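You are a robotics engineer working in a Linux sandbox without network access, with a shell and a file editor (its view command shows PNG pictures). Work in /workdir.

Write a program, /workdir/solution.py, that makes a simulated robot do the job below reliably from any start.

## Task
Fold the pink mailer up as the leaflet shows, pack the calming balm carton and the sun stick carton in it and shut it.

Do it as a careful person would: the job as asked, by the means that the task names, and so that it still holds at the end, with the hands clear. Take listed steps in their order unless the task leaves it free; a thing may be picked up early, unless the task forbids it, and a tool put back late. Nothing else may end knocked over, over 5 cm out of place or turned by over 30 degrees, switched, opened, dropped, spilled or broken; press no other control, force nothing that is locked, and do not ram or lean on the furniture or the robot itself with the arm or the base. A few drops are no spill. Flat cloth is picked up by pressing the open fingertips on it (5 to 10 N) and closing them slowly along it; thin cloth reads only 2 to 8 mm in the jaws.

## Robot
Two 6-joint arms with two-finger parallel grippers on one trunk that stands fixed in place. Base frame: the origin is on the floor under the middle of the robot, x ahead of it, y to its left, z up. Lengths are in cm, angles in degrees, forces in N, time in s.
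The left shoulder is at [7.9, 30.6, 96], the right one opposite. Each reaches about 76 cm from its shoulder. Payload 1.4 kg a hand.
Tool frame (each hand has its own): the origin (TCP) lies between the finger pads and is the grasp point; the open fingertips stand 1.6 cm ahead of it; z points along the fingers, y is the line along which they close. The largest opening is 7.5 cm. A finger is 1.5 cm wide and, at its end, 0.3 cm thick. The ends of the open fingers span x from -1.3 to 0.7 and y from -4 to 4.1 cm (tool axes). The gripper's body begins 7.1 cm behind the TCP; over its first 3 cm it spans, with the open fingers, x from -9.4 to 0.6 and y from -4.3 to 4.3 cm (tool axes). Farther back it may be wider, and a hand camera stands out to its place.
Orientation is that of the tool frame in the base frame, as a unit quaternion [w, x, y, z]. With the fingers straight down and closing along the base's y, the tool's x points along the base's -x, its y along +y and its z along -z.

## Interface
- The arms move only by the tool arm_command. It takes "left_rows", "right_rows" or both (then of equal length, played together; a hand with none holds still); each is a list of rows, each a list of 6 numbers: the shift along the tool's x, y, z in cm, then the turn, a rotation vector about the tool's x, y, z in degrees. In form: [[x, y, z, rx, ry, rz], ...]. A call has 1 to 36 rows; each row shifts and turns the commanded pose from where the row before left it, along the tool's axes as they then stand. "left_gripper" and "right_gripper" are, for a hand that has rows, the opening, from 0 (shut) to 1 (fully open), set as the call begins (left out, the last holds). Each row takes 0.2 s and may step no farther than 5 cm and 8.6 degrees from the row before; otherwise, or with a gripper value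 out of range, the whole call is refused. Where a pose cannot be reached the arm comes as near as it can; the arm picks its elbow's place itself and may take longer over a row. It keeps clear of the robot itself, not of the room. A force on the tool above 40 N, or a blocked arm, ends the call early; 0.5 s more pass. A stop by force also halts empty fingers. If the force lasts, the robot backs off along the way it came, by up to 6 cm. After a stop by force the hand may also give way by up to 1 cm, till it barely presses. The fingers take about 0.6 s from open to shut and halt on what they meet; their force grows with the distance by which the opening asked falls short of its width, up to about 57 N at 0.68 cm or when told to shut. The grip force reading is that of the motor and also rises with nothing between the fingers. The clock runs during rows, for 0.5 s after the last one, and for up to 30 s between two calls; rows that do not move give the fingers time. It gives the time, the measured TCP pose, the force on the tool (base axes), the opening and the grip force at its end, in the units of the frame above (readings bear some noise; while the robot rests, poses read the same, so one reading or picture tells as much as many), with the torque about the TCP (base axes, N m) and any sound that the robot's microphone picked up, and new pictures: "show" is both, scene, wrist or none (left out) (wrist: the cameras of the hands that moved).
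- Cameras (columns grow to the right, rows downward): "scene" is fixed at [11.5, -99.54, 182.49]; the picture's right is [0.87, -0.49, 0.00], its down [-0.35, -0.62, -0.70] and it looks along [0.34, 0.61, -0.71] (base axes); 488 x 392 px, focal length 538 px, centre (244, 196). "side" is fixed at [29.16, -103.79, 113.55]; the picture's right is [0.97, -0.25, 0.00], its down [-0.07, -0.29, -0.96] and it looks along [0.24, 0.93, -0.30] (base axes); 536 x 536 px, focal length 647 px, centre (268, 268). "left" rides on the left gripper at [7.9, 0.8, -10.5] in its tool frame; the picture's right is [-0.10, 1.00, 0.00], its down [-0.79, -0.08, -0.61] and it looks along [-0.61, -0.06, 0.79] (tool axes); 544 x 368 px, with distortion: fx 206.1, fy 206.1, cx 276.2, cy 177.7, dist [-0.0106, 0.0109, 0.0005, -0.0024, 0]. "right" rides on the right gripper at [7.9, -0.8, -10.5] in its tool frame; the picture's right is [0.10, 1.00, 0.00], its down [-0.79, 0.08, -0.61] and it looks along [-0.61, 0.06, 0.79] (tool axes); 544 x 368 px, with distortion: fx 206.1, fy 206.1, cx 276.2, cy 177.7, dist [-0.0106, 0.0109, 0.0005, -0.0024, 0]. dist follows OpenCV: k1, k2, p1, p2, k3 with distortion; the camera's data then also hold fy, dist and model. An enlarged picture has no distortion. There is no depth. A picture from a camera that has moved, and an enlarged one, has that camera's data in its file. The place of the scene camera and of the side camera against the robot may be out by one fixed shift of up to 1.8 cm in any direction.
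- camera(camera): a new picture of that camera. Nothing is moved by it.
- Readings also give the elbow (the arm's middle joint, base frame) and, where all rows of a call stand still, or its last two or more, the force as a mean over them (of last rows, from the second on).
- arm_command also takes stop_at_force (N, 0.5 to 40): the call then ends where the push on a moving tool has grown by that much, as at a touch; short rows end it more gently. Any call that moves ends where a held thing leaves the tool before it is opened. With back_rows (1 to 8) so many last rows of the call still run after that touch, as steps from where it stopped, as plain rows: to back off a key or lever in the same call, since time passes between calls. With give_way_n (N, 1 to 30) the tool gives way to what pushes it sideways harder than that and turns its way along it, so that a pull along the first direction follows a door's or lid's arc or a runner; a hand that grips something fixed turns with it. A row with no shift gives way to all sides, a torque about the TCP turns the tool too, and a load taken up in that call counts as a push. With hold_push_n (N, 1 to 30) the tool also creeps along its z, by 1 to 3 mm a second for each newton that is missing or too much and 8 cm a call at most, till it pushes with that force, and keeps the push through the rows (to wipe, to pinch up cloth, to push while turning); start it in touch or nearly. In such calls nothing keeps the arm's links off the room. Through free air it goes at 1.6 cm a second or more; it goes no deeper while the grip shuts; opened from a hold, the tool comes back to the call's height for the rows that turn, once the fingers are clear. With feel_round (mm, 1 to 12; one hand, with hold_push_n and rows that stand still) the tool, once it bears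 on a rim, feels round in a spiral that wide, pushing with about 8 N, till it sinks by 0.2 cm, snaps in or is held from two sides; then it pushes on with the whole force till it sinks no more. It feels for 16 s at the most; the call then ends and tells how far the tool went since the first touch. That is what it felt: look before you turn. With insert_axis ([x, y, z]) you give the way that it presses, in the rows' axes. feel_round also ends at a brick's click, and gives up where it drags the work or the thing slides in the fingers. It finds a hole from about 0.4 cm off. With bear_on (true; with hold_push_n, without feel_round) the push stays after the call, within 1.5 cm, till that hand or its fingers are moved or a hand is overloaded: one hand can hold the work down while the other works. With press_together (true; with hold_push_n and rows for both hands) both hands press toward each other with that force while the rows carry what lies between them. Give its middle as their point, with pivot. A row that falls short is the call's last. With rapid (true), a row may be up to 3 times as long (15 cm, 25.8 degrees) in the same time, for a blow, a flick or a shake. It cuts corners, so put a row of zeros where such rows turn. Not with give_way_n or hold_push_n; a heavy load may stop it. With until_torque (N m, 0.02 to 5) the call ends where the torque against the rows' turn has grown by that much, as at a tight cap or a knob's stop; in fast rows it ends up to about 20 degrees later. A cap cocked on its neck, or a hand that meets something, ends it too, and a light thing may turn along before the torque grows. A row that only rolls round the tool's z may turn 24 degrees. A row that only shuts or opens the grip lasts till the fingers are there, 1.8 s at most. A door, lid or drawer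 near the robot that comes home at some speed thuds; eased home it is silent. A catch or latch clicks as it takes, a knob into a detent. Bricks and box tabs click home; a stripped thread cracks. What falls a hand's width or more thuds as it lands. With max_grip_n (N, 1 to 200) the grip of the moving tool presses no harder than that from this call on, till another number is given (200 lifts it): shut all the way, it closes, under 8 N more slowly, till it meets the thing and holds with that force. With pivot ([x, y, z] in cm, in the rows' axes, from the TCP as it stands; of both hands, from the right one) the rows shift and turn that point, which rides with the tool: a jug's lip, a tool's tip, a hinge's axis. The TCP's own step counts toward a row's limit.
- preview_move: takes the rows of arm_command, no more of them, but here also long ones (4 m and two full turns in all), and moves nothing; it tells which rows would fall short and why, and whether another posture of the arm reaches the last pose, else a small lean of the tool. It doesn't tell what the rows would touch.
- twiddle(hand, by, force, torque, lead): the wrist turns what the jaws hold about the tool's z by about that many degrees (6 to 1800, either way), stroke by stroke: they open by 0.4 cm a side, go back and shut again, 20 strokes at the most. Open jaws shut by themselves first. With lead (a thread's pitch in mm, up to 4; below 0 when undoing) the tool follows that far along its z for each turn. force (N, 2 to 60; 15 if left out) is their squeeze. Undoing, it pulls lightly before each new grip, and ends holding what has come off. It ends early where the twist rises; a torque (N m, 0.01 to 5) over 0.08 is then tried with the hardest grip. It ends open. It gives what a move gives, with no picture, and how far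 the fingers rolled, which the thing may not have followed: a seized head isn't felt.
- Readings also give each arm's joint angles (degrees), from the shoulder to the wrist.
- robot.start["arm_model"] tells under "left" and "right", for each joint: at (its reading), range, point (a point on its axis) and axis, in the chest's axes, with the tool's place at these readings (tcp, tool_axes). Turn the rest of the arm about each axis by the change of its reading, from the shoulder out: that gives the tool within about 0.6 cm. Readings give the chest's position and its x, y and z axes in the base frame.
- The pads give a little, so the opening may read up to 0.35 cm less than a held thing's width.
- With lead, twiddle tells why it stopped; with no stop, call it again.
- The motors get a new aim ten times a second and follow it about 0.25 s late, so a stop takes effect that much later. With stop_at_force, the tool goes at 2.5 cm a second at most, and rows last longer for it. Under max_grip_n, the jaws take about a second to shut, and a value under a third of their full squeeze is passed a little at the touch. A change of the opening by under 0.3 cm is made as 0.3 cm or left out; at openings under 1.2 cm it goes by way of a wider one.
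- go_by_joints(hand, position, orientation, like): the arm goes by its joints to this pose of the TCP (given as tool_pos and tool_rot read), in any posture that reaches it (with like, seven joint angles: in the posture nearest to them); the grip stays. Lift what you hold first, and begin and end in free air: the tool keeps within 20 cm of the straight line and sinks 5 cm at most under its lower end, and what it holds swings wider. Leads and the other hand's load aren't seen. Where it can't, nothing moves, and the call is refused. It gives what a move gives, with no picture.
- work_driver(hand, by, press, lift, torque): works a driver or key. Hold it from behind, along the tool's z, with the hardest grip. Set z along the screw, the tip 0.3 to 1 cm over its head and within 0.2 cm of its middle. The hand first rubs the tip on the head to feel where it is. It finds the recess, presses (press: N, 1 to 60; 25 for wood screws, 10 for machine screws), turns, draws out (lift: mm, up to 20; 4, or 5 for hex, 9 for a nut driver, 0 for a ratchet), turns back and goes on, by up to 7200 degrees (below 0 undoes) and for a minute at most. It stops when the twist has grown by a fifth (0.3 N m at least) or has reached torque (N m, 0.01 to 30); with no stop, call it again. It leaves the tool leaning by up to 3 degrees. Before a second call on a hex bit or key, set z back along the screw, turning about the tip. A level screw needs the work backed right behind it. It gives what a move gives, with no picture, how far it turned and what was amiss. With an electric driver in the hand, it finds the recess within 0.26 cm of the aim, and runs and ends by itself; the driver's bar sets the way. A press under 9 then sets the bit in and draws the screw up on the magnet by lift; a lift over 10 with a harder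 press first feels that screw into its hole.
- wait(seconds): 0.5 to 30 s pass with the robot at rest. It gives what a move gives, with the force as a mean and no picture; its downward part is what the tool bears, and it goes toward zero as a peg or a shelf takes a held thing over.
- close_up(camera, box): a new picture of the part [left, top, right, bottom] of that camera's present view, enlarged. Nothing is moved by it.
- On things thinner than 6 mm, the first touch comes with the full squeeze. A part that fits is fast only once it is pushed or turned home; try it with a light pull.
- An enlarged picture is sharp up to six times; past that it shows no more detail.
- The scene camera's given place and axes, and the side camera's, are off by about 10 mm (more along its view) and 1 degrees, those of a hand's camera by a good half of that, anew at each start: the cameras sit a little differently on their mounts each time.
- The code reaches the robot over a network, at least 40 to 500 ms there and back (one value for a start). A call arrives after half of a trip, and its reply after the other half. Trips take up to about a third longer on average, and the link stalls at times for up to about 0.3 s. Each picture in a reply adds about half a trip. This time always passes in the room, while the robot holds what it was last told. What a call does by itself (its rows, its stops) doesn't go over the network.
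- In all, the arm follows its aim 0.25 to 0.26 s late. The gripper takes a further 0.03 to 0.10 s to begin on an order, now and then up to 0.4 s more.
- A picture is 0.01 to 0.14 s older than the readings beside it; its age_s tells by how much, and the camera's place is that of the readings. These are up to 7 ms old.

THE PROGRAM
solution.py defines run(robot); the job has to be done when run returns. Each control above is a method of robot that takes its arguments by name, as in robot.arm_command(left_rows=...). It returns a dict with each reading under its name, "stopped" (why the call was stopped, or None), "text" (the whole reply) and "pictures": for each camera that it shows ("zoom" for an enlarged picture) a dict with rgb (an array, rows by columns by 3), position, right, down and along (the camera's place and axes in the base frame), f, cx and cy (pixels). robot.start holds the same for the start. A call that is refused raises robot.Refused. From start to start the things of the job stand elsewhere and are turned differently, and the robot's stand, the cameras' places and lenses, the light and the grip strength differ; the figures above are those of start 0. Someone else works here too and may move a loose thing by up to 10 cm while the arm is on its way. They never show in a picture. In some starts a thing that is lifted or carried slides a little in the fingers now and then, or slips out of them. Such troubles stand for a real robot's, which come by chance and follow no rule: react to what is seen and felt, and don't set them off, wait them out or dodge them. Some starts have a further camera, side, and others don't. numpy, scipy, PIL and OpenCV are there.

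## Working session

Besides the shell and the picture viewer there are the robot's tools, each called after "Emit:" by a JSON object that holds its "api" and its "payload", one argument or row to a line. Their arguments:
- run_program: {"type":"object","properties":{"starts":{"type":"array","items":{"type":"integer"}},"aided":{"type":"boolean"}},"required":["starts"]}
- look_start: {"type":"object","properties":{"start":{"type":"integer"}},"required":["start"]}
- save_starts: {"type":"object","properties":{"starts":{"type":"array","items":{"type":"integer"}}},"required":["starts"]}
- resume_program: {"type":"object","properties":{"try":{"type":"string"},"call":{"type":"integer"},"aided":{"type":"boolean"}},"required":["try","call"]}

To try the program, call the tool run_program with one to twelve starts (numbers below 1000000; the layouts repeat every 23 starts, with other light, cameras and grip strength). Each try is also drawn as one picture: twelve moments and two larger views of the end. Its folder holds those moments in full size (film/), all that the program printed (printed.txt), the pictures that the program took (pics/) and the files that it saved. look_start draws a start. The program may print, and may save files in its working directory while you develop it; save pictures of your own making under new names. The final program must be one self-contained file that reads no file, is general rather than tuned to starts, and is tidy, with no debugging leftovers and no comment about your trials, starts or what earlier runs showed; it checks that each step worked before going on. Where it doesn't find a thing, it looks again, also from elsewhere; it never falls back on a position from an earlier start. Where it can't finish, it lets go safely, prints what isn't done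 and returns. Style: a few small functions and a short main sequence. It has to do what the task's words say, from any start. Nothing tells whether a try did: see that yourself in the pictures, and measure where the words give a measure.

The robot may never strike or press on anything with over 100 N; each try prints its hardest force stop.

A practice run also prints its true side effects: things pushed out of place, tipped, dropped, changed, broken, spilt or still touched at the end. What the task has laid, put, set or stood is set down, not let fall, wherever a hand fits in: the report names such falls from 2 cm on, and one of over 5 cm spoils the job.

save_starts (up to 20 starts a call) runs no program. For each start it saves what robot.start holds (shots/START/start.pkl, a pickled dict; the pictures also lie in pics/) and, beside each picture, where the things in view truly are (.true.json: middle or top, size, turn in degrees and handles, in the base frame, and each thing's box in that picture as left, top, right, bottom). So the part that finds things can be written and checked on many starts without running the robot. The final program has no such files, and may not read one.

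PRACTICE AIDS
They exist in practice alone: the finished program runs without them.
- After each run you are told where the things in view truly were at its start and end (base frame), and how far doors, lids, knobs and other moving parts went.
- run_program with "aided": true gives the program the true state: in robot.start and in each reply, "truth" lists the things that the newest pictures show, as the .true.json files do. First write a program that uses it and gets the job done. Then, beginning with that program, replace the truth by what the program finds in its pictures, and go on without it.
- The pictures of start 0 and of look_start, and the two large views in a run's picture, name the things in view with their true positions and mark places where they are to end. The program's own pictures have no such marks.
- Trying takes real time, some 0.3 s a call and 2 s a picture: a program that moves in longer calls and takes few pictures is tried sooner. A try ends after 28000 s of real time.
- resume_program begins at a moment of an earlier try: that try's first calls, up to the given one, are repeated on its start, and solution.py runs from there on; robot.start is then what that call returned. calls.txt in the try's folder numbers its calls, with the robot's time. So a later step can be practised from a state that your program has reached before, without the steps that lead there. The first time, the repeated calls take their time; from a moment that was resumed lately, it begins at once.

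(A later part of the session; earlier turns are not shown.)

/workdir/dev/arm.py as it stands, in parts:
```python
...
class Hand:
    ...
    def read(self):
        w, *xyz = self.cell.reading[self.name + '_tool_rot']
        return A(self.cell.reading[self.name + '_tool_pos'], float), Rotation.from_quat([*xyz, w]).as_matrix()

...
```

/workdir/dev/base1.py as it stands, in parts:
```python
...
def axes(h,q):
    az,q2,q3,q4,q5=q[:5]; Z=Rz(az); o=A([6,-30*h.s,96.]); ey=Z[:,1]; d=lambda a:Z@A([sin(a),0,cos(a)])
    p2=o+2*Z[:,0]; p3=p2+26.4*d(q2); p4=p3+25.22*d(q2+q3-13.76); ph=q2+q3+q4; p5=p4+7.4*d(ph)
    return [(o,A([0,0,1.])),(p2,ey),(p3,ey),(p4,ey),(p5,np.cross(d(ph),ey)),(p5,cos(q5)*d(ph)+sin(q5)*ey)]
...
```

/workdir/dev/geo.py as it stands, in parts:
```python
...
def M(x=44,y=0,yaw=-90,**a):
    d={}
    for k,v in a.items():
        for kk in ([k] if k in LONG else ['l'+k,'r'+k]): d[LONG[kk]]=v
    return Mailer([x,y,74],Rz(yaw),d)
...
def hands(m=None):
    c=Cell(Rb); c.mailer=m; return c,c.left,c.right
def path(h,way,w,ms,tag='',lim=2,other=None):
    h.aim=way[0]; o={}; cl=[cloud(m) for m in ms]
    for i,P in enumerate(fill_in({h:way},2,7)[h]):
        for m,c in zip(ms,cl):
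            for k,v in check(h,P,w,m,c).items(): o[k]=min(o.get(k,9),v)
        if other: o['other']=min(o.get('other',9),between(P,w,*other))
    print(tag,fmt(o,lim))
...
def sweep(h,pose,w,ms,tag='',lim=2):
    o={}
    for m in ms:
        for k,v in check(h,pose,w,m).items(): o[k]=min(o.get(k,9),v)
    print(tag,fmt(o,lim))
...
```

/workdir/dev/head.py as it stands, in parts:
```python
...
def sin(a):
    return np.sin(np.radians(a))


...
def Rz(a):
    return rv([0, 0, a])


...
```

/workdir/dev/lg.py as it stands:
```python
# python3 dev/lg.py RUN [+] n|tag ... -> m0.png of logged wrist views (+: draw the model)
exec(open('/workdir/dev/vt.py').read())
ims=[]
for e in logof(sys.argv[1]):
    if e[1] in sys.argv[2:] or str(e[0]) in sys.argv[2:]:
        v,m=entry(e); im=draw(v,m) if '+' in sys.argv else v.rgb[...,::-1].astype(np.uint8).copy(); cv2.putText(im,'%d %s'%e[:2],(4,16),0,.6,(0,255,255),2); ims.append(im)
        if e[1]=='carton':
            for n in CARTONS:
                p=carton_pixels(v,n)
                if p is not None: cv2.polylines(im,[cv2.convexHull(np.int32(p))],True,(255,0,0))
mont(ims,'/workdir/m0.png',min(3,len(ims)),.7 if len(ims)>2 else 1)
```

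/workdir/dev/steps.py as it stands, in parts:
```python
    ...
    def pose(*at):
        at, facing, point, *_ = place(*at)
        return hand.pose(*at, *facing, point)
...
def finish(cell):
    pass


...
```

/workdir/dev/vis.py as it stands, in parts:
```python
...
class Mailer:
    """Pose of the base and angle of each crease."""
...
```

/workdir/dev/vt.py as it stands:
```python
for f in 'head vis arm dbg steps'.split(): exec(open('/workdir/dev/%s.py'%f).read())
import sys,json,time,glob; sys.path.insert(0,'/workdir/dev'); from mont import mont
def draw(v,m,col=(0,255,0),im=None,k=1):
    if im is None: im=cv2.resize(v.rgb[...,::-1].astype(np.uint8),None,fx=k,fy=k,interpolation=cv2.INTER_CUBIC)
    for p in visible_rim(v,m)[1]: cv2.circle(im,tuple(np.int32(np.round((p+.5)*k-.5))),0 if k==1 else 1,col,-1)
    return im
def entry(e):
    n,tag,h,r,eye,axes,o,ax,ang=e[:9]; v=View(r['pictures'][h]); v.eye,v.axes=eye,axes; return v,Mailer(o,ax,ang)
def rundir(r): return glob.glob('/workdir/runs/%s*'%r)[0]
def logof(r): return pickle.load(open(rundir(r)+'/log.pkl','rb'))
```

```bash
cd /workdir
python3 dev/lg.py 064 + 447 450 455; head -14 runs/064_start20/printed.txt | cut -c1-140
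cat > dev/g12.py <<'E'
exec(open('/workdir/dev/geo.py').read())
box=dict(F=90,B=90,FE=90,BE=90,O=90,W=90,I=90); Z=(0,0,0)
c,L,R=hands(M(41,-1,-88)); m0=c.mailer; hp=R.pose(3,-5.65,4.1,47,0,90,point=Z)
def at(angle,away=0,lid=0):
    return L.pose(3.5+away,0,13.3+away/2,58,0,90,Z,frame=Mailer(m0.origin+m0.axes@[-7.72,5.65-7*sin(lid),0],m0.axes@Rz(angle)))
ms=[M(41,-1,-88,**box,L=k,T=55,rG=97) for k in (-5,0)]
path(L,[L.pose(20,-1,17,40,10),at(4,8,-5),at(4,4,-5),at(4,0,-5),at(4)],7.5,ms,'approach',3,(hp,.3))
sweep(R,hp,.3,ms,'holder',3)
E
python3 dev/g12.py
```

```text
== fold_wings.1 390 t672
392 see_wings r q0.87 d1.1,2  
   gauge L -2(-2) lG 4(-1) rG 2(0)
395 hold l q0.67 d1.4,1  
400 held l [ 3.  -5.6  4.9]  F [ 2 -2 13] # M40.8,0.0 y-88 t0 
402 see_lid r q0.78 d1.0,1  
   gauge L -3(-2) T 59(55)
405 pinched r [12.   5.4 12.4] 0.24 F [0 0 0] # rG=2
410 see_lid r q0.79 d0.2,0  # rG=37
   gauge L -4(-1) T 59(55)
412 fold_wing r q0.92 d0.9,2  
   gauge L -2(-1) rG 36(37)
415 t0 r [11.4  3.2 11.5] want [11.4  3.4 11.9] lead [-0.2  0.4  0.7] F [ 0 -2  0] # rG=43
417 t1 r [10.2  1.6 12. ] want [10.4  1.9 11.9] lead [-0.1  0.5  0.6] F [ 1 -1 -1] # L=1 rG=65
approach 
holder F:-0.0 rW:1.0 rI:1.0 rFE:1.4 rO:1.4 rG:1.6 base:2.2
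```

View /workdir/m0.png

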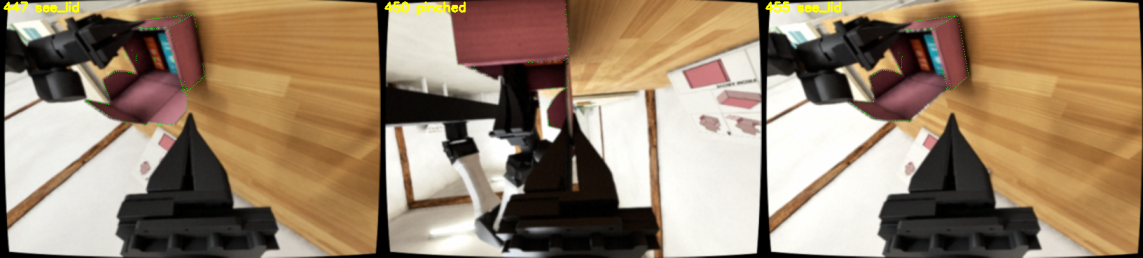

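```bash
cd /workdir && wc -l dev/*.py && cat dev/head.py && cat dev/arm.py
```

```text
    32 dev/a2.py
    22 dev/a3.py
    22 dev/a4.py
    15 dev/a5.py
    12 dev/a6.py
   217 dev/arm.py
   135 dev/arm_old.py
    11 dev/b.py
    80 dev/base0.py
    99 dev/base1.py
    81 dev/dbg.py
    60 dev/dbg_old.py
    15 dev/e1.py
    16 dev/e10.py
    21 dev/e11.py
    22 dev/e12.py
    22 dev/e13.py
    18 dev/e14.py
     9 dev/e15.py
     6 dev/e16.py
     4 dev/e17.py
    15 dev/e18.py
    10 dev/e19.py
    17 dev/e2.py
     5 dev/e20.py
     5 dev/e21.py
     5 dev/e22.py
    15 dev/e23.py
     9 dev/e24.py
    18 dev/e3.py
    27 dev/e4.py
    26 dev/e5.py
    29 dev/e6.py
    36 dev/e7.py
    15 dev/e8.py
     7 dev/e9.py
     9 dev/g1.py
    18 dev/g10.py
     6 dev/g11.py
     8 dev/g12.py
    19 dev/g2.py
    19 dev/g3.py
    22 dev/g4.py
    17 dev/g5.py
     8 dev/g6.py
    24 dev/g7.py
    28 dev/g8.py
     4 dev/g9.py
    72 dev/geo.py
    51 dev/head.py
    11 dev/lg.py
    12 dev/mont.py
   111 dev/ops.py
   160 dev/ops_old.py
   111 dev/ops_proto.py
    18 dev/pv.py
   585 dev/steps.py
     8 dev/t.py
    14 dev/t2.py
    16 dev/t3.py
     7 dev/t4.py
     6 dev/t5.py
     7 dev/t6.py
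   288 dev/vis.py
   216 dev/vis_old.py
    10 dev/vt.py
    15 dev/x1.py
     3 dev/x2.py
  3061 total
import itertools
import re

import cv2
import numpy as np
from numpy.linalg import norm
from scipy.optimize import least_squares
from scipy.spatial.transform import Rotation

A = np.array
TABLE = 74.
UP = A([0, 0, 1.])


def sin(a):
    return np.sin(np.radians(a))


def cos(a):
    return np.cos(np.radians(a))


def rv(vector):
    """Rotation matrix of a rotation vector in degrees."""
    return Rotation.from_rotvec(np.radians(vector)).as_matrix()


def vr(matrix):
    return np.degrees(Rotation.from_matrix(matrix).as_rotvec())


def Rz(a):
    return rv([0, 0, a])


def heading(axes):
    return np.degrees(np.arctan2(axes[1, 0], axes[0, 0]))


def angle_about(axis, a, b):
    return np.degrees(np.arctan2(np.cross(a, b) @ axis, a @ b))


def wrap(a, period=360):
    return (a + period / 2) % period - period / 2


class Trouble(Exception):
    """A step that did not work."""




# ---------------------------------------------------------------- the hands
TIP = A([.05, 0, 1.85])                                 # end of the shut fingers, tool axes
CAMERA = A([10.3, 0, -11.4])                            # outer edge of the hand's camera, tool axes
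OPEN = 7.5
DOWN = A([[0, -1, 0], [-1, 0, 0], [0, 0, -1.]])         # fingers down, camera toward the robot
STIFFNESS = (75, 75, 75, 10, 10, 10)                    # N m / rad, from the shoulder to the wrist
ROOM = Mailer([0, 0, TABLE], Rz(-90))                   # x to the robot's right, y ahead


class Cell:
    """The robot, its last readings and what is known of the mailer."""

    def __init__(self, robot):
        self.robot, self.reading, self.mailer, self.clicks = robot, robot.start, None, 0
        self.hands = self.left, self.right = Hand(self, 'left'), Hand(self, 'right')

    def frame(self):
        """The mailer's axes, turned by quarters till y points away from the robot."""
        quarters = round(wrap(-90 - heading(self.mailer.axes)) / 90)
        return Mailer(self.mailer.origin, self.mailer.axes @ Rz(90 * quarters))

    def bend(self, angles):
        self.mailer = self.mailer.bent(angles)

    def move(self, ways, grip=None, step=3., turn=7., misses=6, **options):
        """Takes hands through equally long lists of poses; poses just out of reach are passed by."""
        ways = fill_in(ways, step, turn)
        if grip is not None:
            options.update({hand.name + '_gripper': grip / OPEN for hand in ways})
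        while any(ways.values()):
            rows = {hand.name + '_rows': hand.rows(way[:36]) for hand, way in ways.items()}
            self.reading = self.robot.arm_command(**rows, **options)
            self.clicks += ''.join(re.findall('heard.*', self.reading['text'])).count('click')
            short = (re.search(r'out of reach.*?row (\d+)', self.reading['text'])
                     or re.search(r'row (\d+).*held thing left', self.reading['stopped'] or ''))
            if short or self.reading['stopped']:
                for hand in ways:
                    hand.aim = hand.read()
                misses -= 1
                if not short or not misses:
                    raise Trouble(self.reading['stopped'] or 'a pose is out of reach')
            ways = {hand: way[int(short[1]) if short else 36:] for hand, way in ways.items()}
            ways = fill_in(ways, step, turn)


def fill_in(ways, step, turn):
    """The same ways in steps no longer than these, the hands keeping time with each other."""
    filled, last = {hand: [] for hand in ways}, [hand.aim for hand in ways]
    for goals in zip(*ways.values()):
        legs = [(q - p, vr(R.T @ S)) for (p, R), (q, S) in zip(last, goals)]
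        count = int(max(max(norm(shift) / step, norm(twist) / turn) for shift, twist in legs)) + 1
        for hand, (p, R), (shift, twist) in zip(ways, last, legs):
            filled[hand] += [(p + t * shift, R @ rv(t * twist)) for t in np.arange(1, count + 1) / count]
        last = goals
    return filled


class Hand:
    """Places are given for the right hand; the left hand mirrors them."""

    def __init__(self, cell, name):
        self.cell, self.name, self.side = cell, name, 1 if name == 'right' else -1
        self.aim = self.read()
        self.mount, self.skew, self.lift = np.zeros(3), np.eye(3), 0.     # errors of camera and readings
        self.verticals = []                                               # as read and as seen, tool axes

    @property
    def other(self):
        return self.cell.left if self.side > 0 else self.cell.right

    def read(self):
        w, *xyz = self.cell.reading[self.name + '_tool_rot']
        return A(self.cell.reading[self.name + '_tool_pos'], float), Rotation.from_quat([*xyz, w]).as_matrix()

    def width(self):
        return self.cell.reading[self.name + '_grip_width']

    def force(self):
        return A(self.cell.reading[self.name + '_ft_force'])

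    def true(self):
        """The tool's pose, corrected by what the camera has shown."""
        p, R = self.read()
        return p + R @ TIP + self.lift * UP - R @ self.skew @ TIP, R @ self.skew

    def where(self, point=TIP):
        (p, R), frame = self.true(), self.cell.frame()
        return (p + R @ (A(point) * [1, self.side, 1]) - frame.origin) @ frame.axes * [self.side, 1, 1]

    def joints(self, p, R):
        """A point on each joint's axis and its direction, with the tool at this pose."""
        hub = A([6, -30 * self.side, 96.])
        wrist = p - R @ [4.4, 0, 16.6]
        out = (wrist - hub) * [1, 1, 0] / norm((wrist - hub)[:2])
        across = np.cross(UP, out)
        link = R[:, 2] - across * (across @ R[:, 2])
        link /= norm(link)
        shoulder, forearm_end = hub + 2 * out, wrist - 7.4 * link
        span = forearm_end - shoulder
        bend = np.arccos(np.clip((span @ span + 26.4 ** 2 - 25.2 ** 2) / (2 * 26.4 * norm(span)), -1, 1))
        elbow = shoulder + 26.4 * rv(-np.degrees(bend) * across) @ span / norm(span)
        return [(hub, UP), (shoulder, across), (elbow, across), (forearm_end, across),
                (wrist, np.cross(across, link)), (wrist, R[:, 2])]

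    def slack(self, p, R):
        """How far a pose lies within the arm's reach, its joints' ranges and the room before the robot."""
        _, (shoulder, across), (elbow, _), (forearm_end, _), (wrist, bend_axis), _ = self.joints(p, R)
        flex = angle_about(across, forearm_end - elbow, wrist - forearm_end) - 13.76
        roll, camera = angle_about(R[:, 2], bend_axis, R[:, 0]), p + R @ CAMERA
        return min(51.6 - norm(forearm_end - shoulder), (88 - abs(flex)) / 4, (118 - abs(roll)) / 4,
                   max(camera[0] - 22, camera[2] - 92))

    def pose(self, x, y, z, lean=0, pitch=0, spin=0, point=TIP, push=(0, 0, 0), frame=None):
        """The aim that puts a point of the fingers at this place, pushing there with this force.
        The hand leans to its own side by lean and toward the robot by pitch."""
        frame = frame or self.cell.frame()
        axes, point = frame.axes * [self.side, 1, 1], A(point) * [1, self.side, 1]
        R = axes @ rv([pitch, 0, 0]) @ rv([0, lean, 0]) @ Rz(spin) @ DOWN * [1, self.side, 1]
        tip = frame.origin + axes @ [x, y, z] - self.lift * UP + R @ (TIP - point)
        R = R @ self.skew.T
        shift, twist = np.zeros(3), np.zeros(3)
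        for (on, axis), k in zip(self.joints(tip - R @ TIP, R), STIFFNESS):
            give = axis @ np.cross(tip + R @ (point - TIP) - on, axes @ push) / 100 / k
            shift, twist = shift + give * np.cross(axis, tip - on), twist + give * axis
        R = rv(np.degrees(twist)) @ R
        return tip + shift - R @ TIP, R

    def above(self, height):
        p, R = self.read()
        return p + height * UP, R

    def rows(self, way):
        starts, self.aim = [self.aim, *way], way[-1]
        return [[float(v) for v in (*R.T @ (q - p), *vr(R.T @ S))] for (p, R), (q, S) in zip(starts, way)]

    def move(self, *way, **options):
        self.cell.move({self: way}, **options)

    def press(self, pose, force):
        """Pushes down till this force is felt; pose gives the aim for a push."""
        push = felt = 0
        for _ in range(8):
            push += np.clip((force - felt) / 1.8, -6, 6)
            self.move(pose((0, 0, -push)), step=.7)
            felt = self.force()[2]
            if abs(felt - force) < 3:
                break
        if VERB[0] or abs(felt - force) > 3: print('   press', round(push), round(felt))  #D

    def trace(self, way, limit, tries=2):
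        """Goes through places (arguments of pose, and a grip), making up for what the soft arm lags.
        Ends where the push grows beyond the limit, and tells how many places it has passed."""
        lead = np.zeros(3)
        for passed, (at, facing, point, push, grip) in enumerate(way):
            for _ in range(tries):
                self.move(self.pose(*(at + lead), *facing, point, push), step=1.5, grip=grip)
                if norm(self.force()) > limit:
                    return passed
                lag = at - self.where(point) + .08 * A(push)
                lead += .7 * lag
                lead *= 3.5 / max(norm(lead), 3.5)
                if norm(lag) < .5:
                    break
            traced(self, passed, way, lead)  #D
        return len(way)

    def view(self):
        """A picture from the hand's camera, with the camera where it truly is."""
        view = View(self.cell.robot.camera(camera=self.name)['pictures'][self.name])
        (p, R), (q, S) = self.read(), self.true()
        view.eye = q + S @ R.T @ (view.eye + self.mount @ view.axes - p)
        view.axes = view.axes @ R @ S.T
        return view

    def mount_error(self):
        """The camera's true place on the hand follows from where it sees the open fingertips."""
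        view, (p, R), half = self.view(), self.true(), self.width() / 2 + .15
        tips = p + A([[.65, -half, 1.6], [.65, half, 1.6]]) @ R.T
        pixels = fingertips(view, view.project(tips))
        return np.zeros(3) if pixels is None else view.axes @ (eye_from_tips(view, tips, pixels) - view.eye)

    def adopt(self, seen):
        """Takes the mailer as seen; any tilt or height of it is an error of this hand's readings."""
        (p, R), read = self.true(), self.read()[1]
        self.verticals.append((read.T @ UP, R.T @ seen.axes[:, 2]))
        pairs = A([*zip(np.eye(3), np.eye(3)), *self.verticals[-40:]])
        weights = [.02] * 3 + [1] * (len(pairs) - 4) + [300]
        self.skew = Rotation.align_vectors(pairs[:, 0], pairs[:, 1], weights)[0].as_matrix()
        tip, level = p + R @ TIP, read @ self.skew @ R.T
        origin = tip + level @ (seen.origin - tip)
        self.lift += TABLE - origin[2]
        self.cell.mailer = Mailer([*origin[:2], TABLE], Rz(heading(level @ seen.axes)), seen.angles)

    def look(self, *free, view=None):
        """Sees where the mailer lies now, and how these creases stand."""
        view = view or self.view()
        seen, found = fit(view, self.cell.mailer, free, doubt=(1., 2.))
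        if found < .6:
            elsewhere = search(view, self.cell.mailer, 12, np.arange(-24, 25, 8))
            seen, found = elsewhere if elsewhere[1] > max(found + .1, .6) else (seen, found)
        looked(self, view, seen, found)  #D
        if found < .4:
            raise Trouble('the mailer is not to be seen')
        self.adopt(seen)

    def gauge(self, ranges):
        """The angles of creases, each of which may be anywhere in its range."""
        view = self.view()
        seen = fit(view, self.cell.mailer, doubt=(1., 2.))[0]
        for name, (low, high) in 2 * list(ranges.items()):
            seen = seen.bent({name: measure(view, seen, name, np.arange(low, high + 1, 3.))})
        self.cell.bend(seen.angles)
        self.look(*ranges, view=view)
        gauged(self, ranges)  #D
        return self.cell.mailer.angles
```

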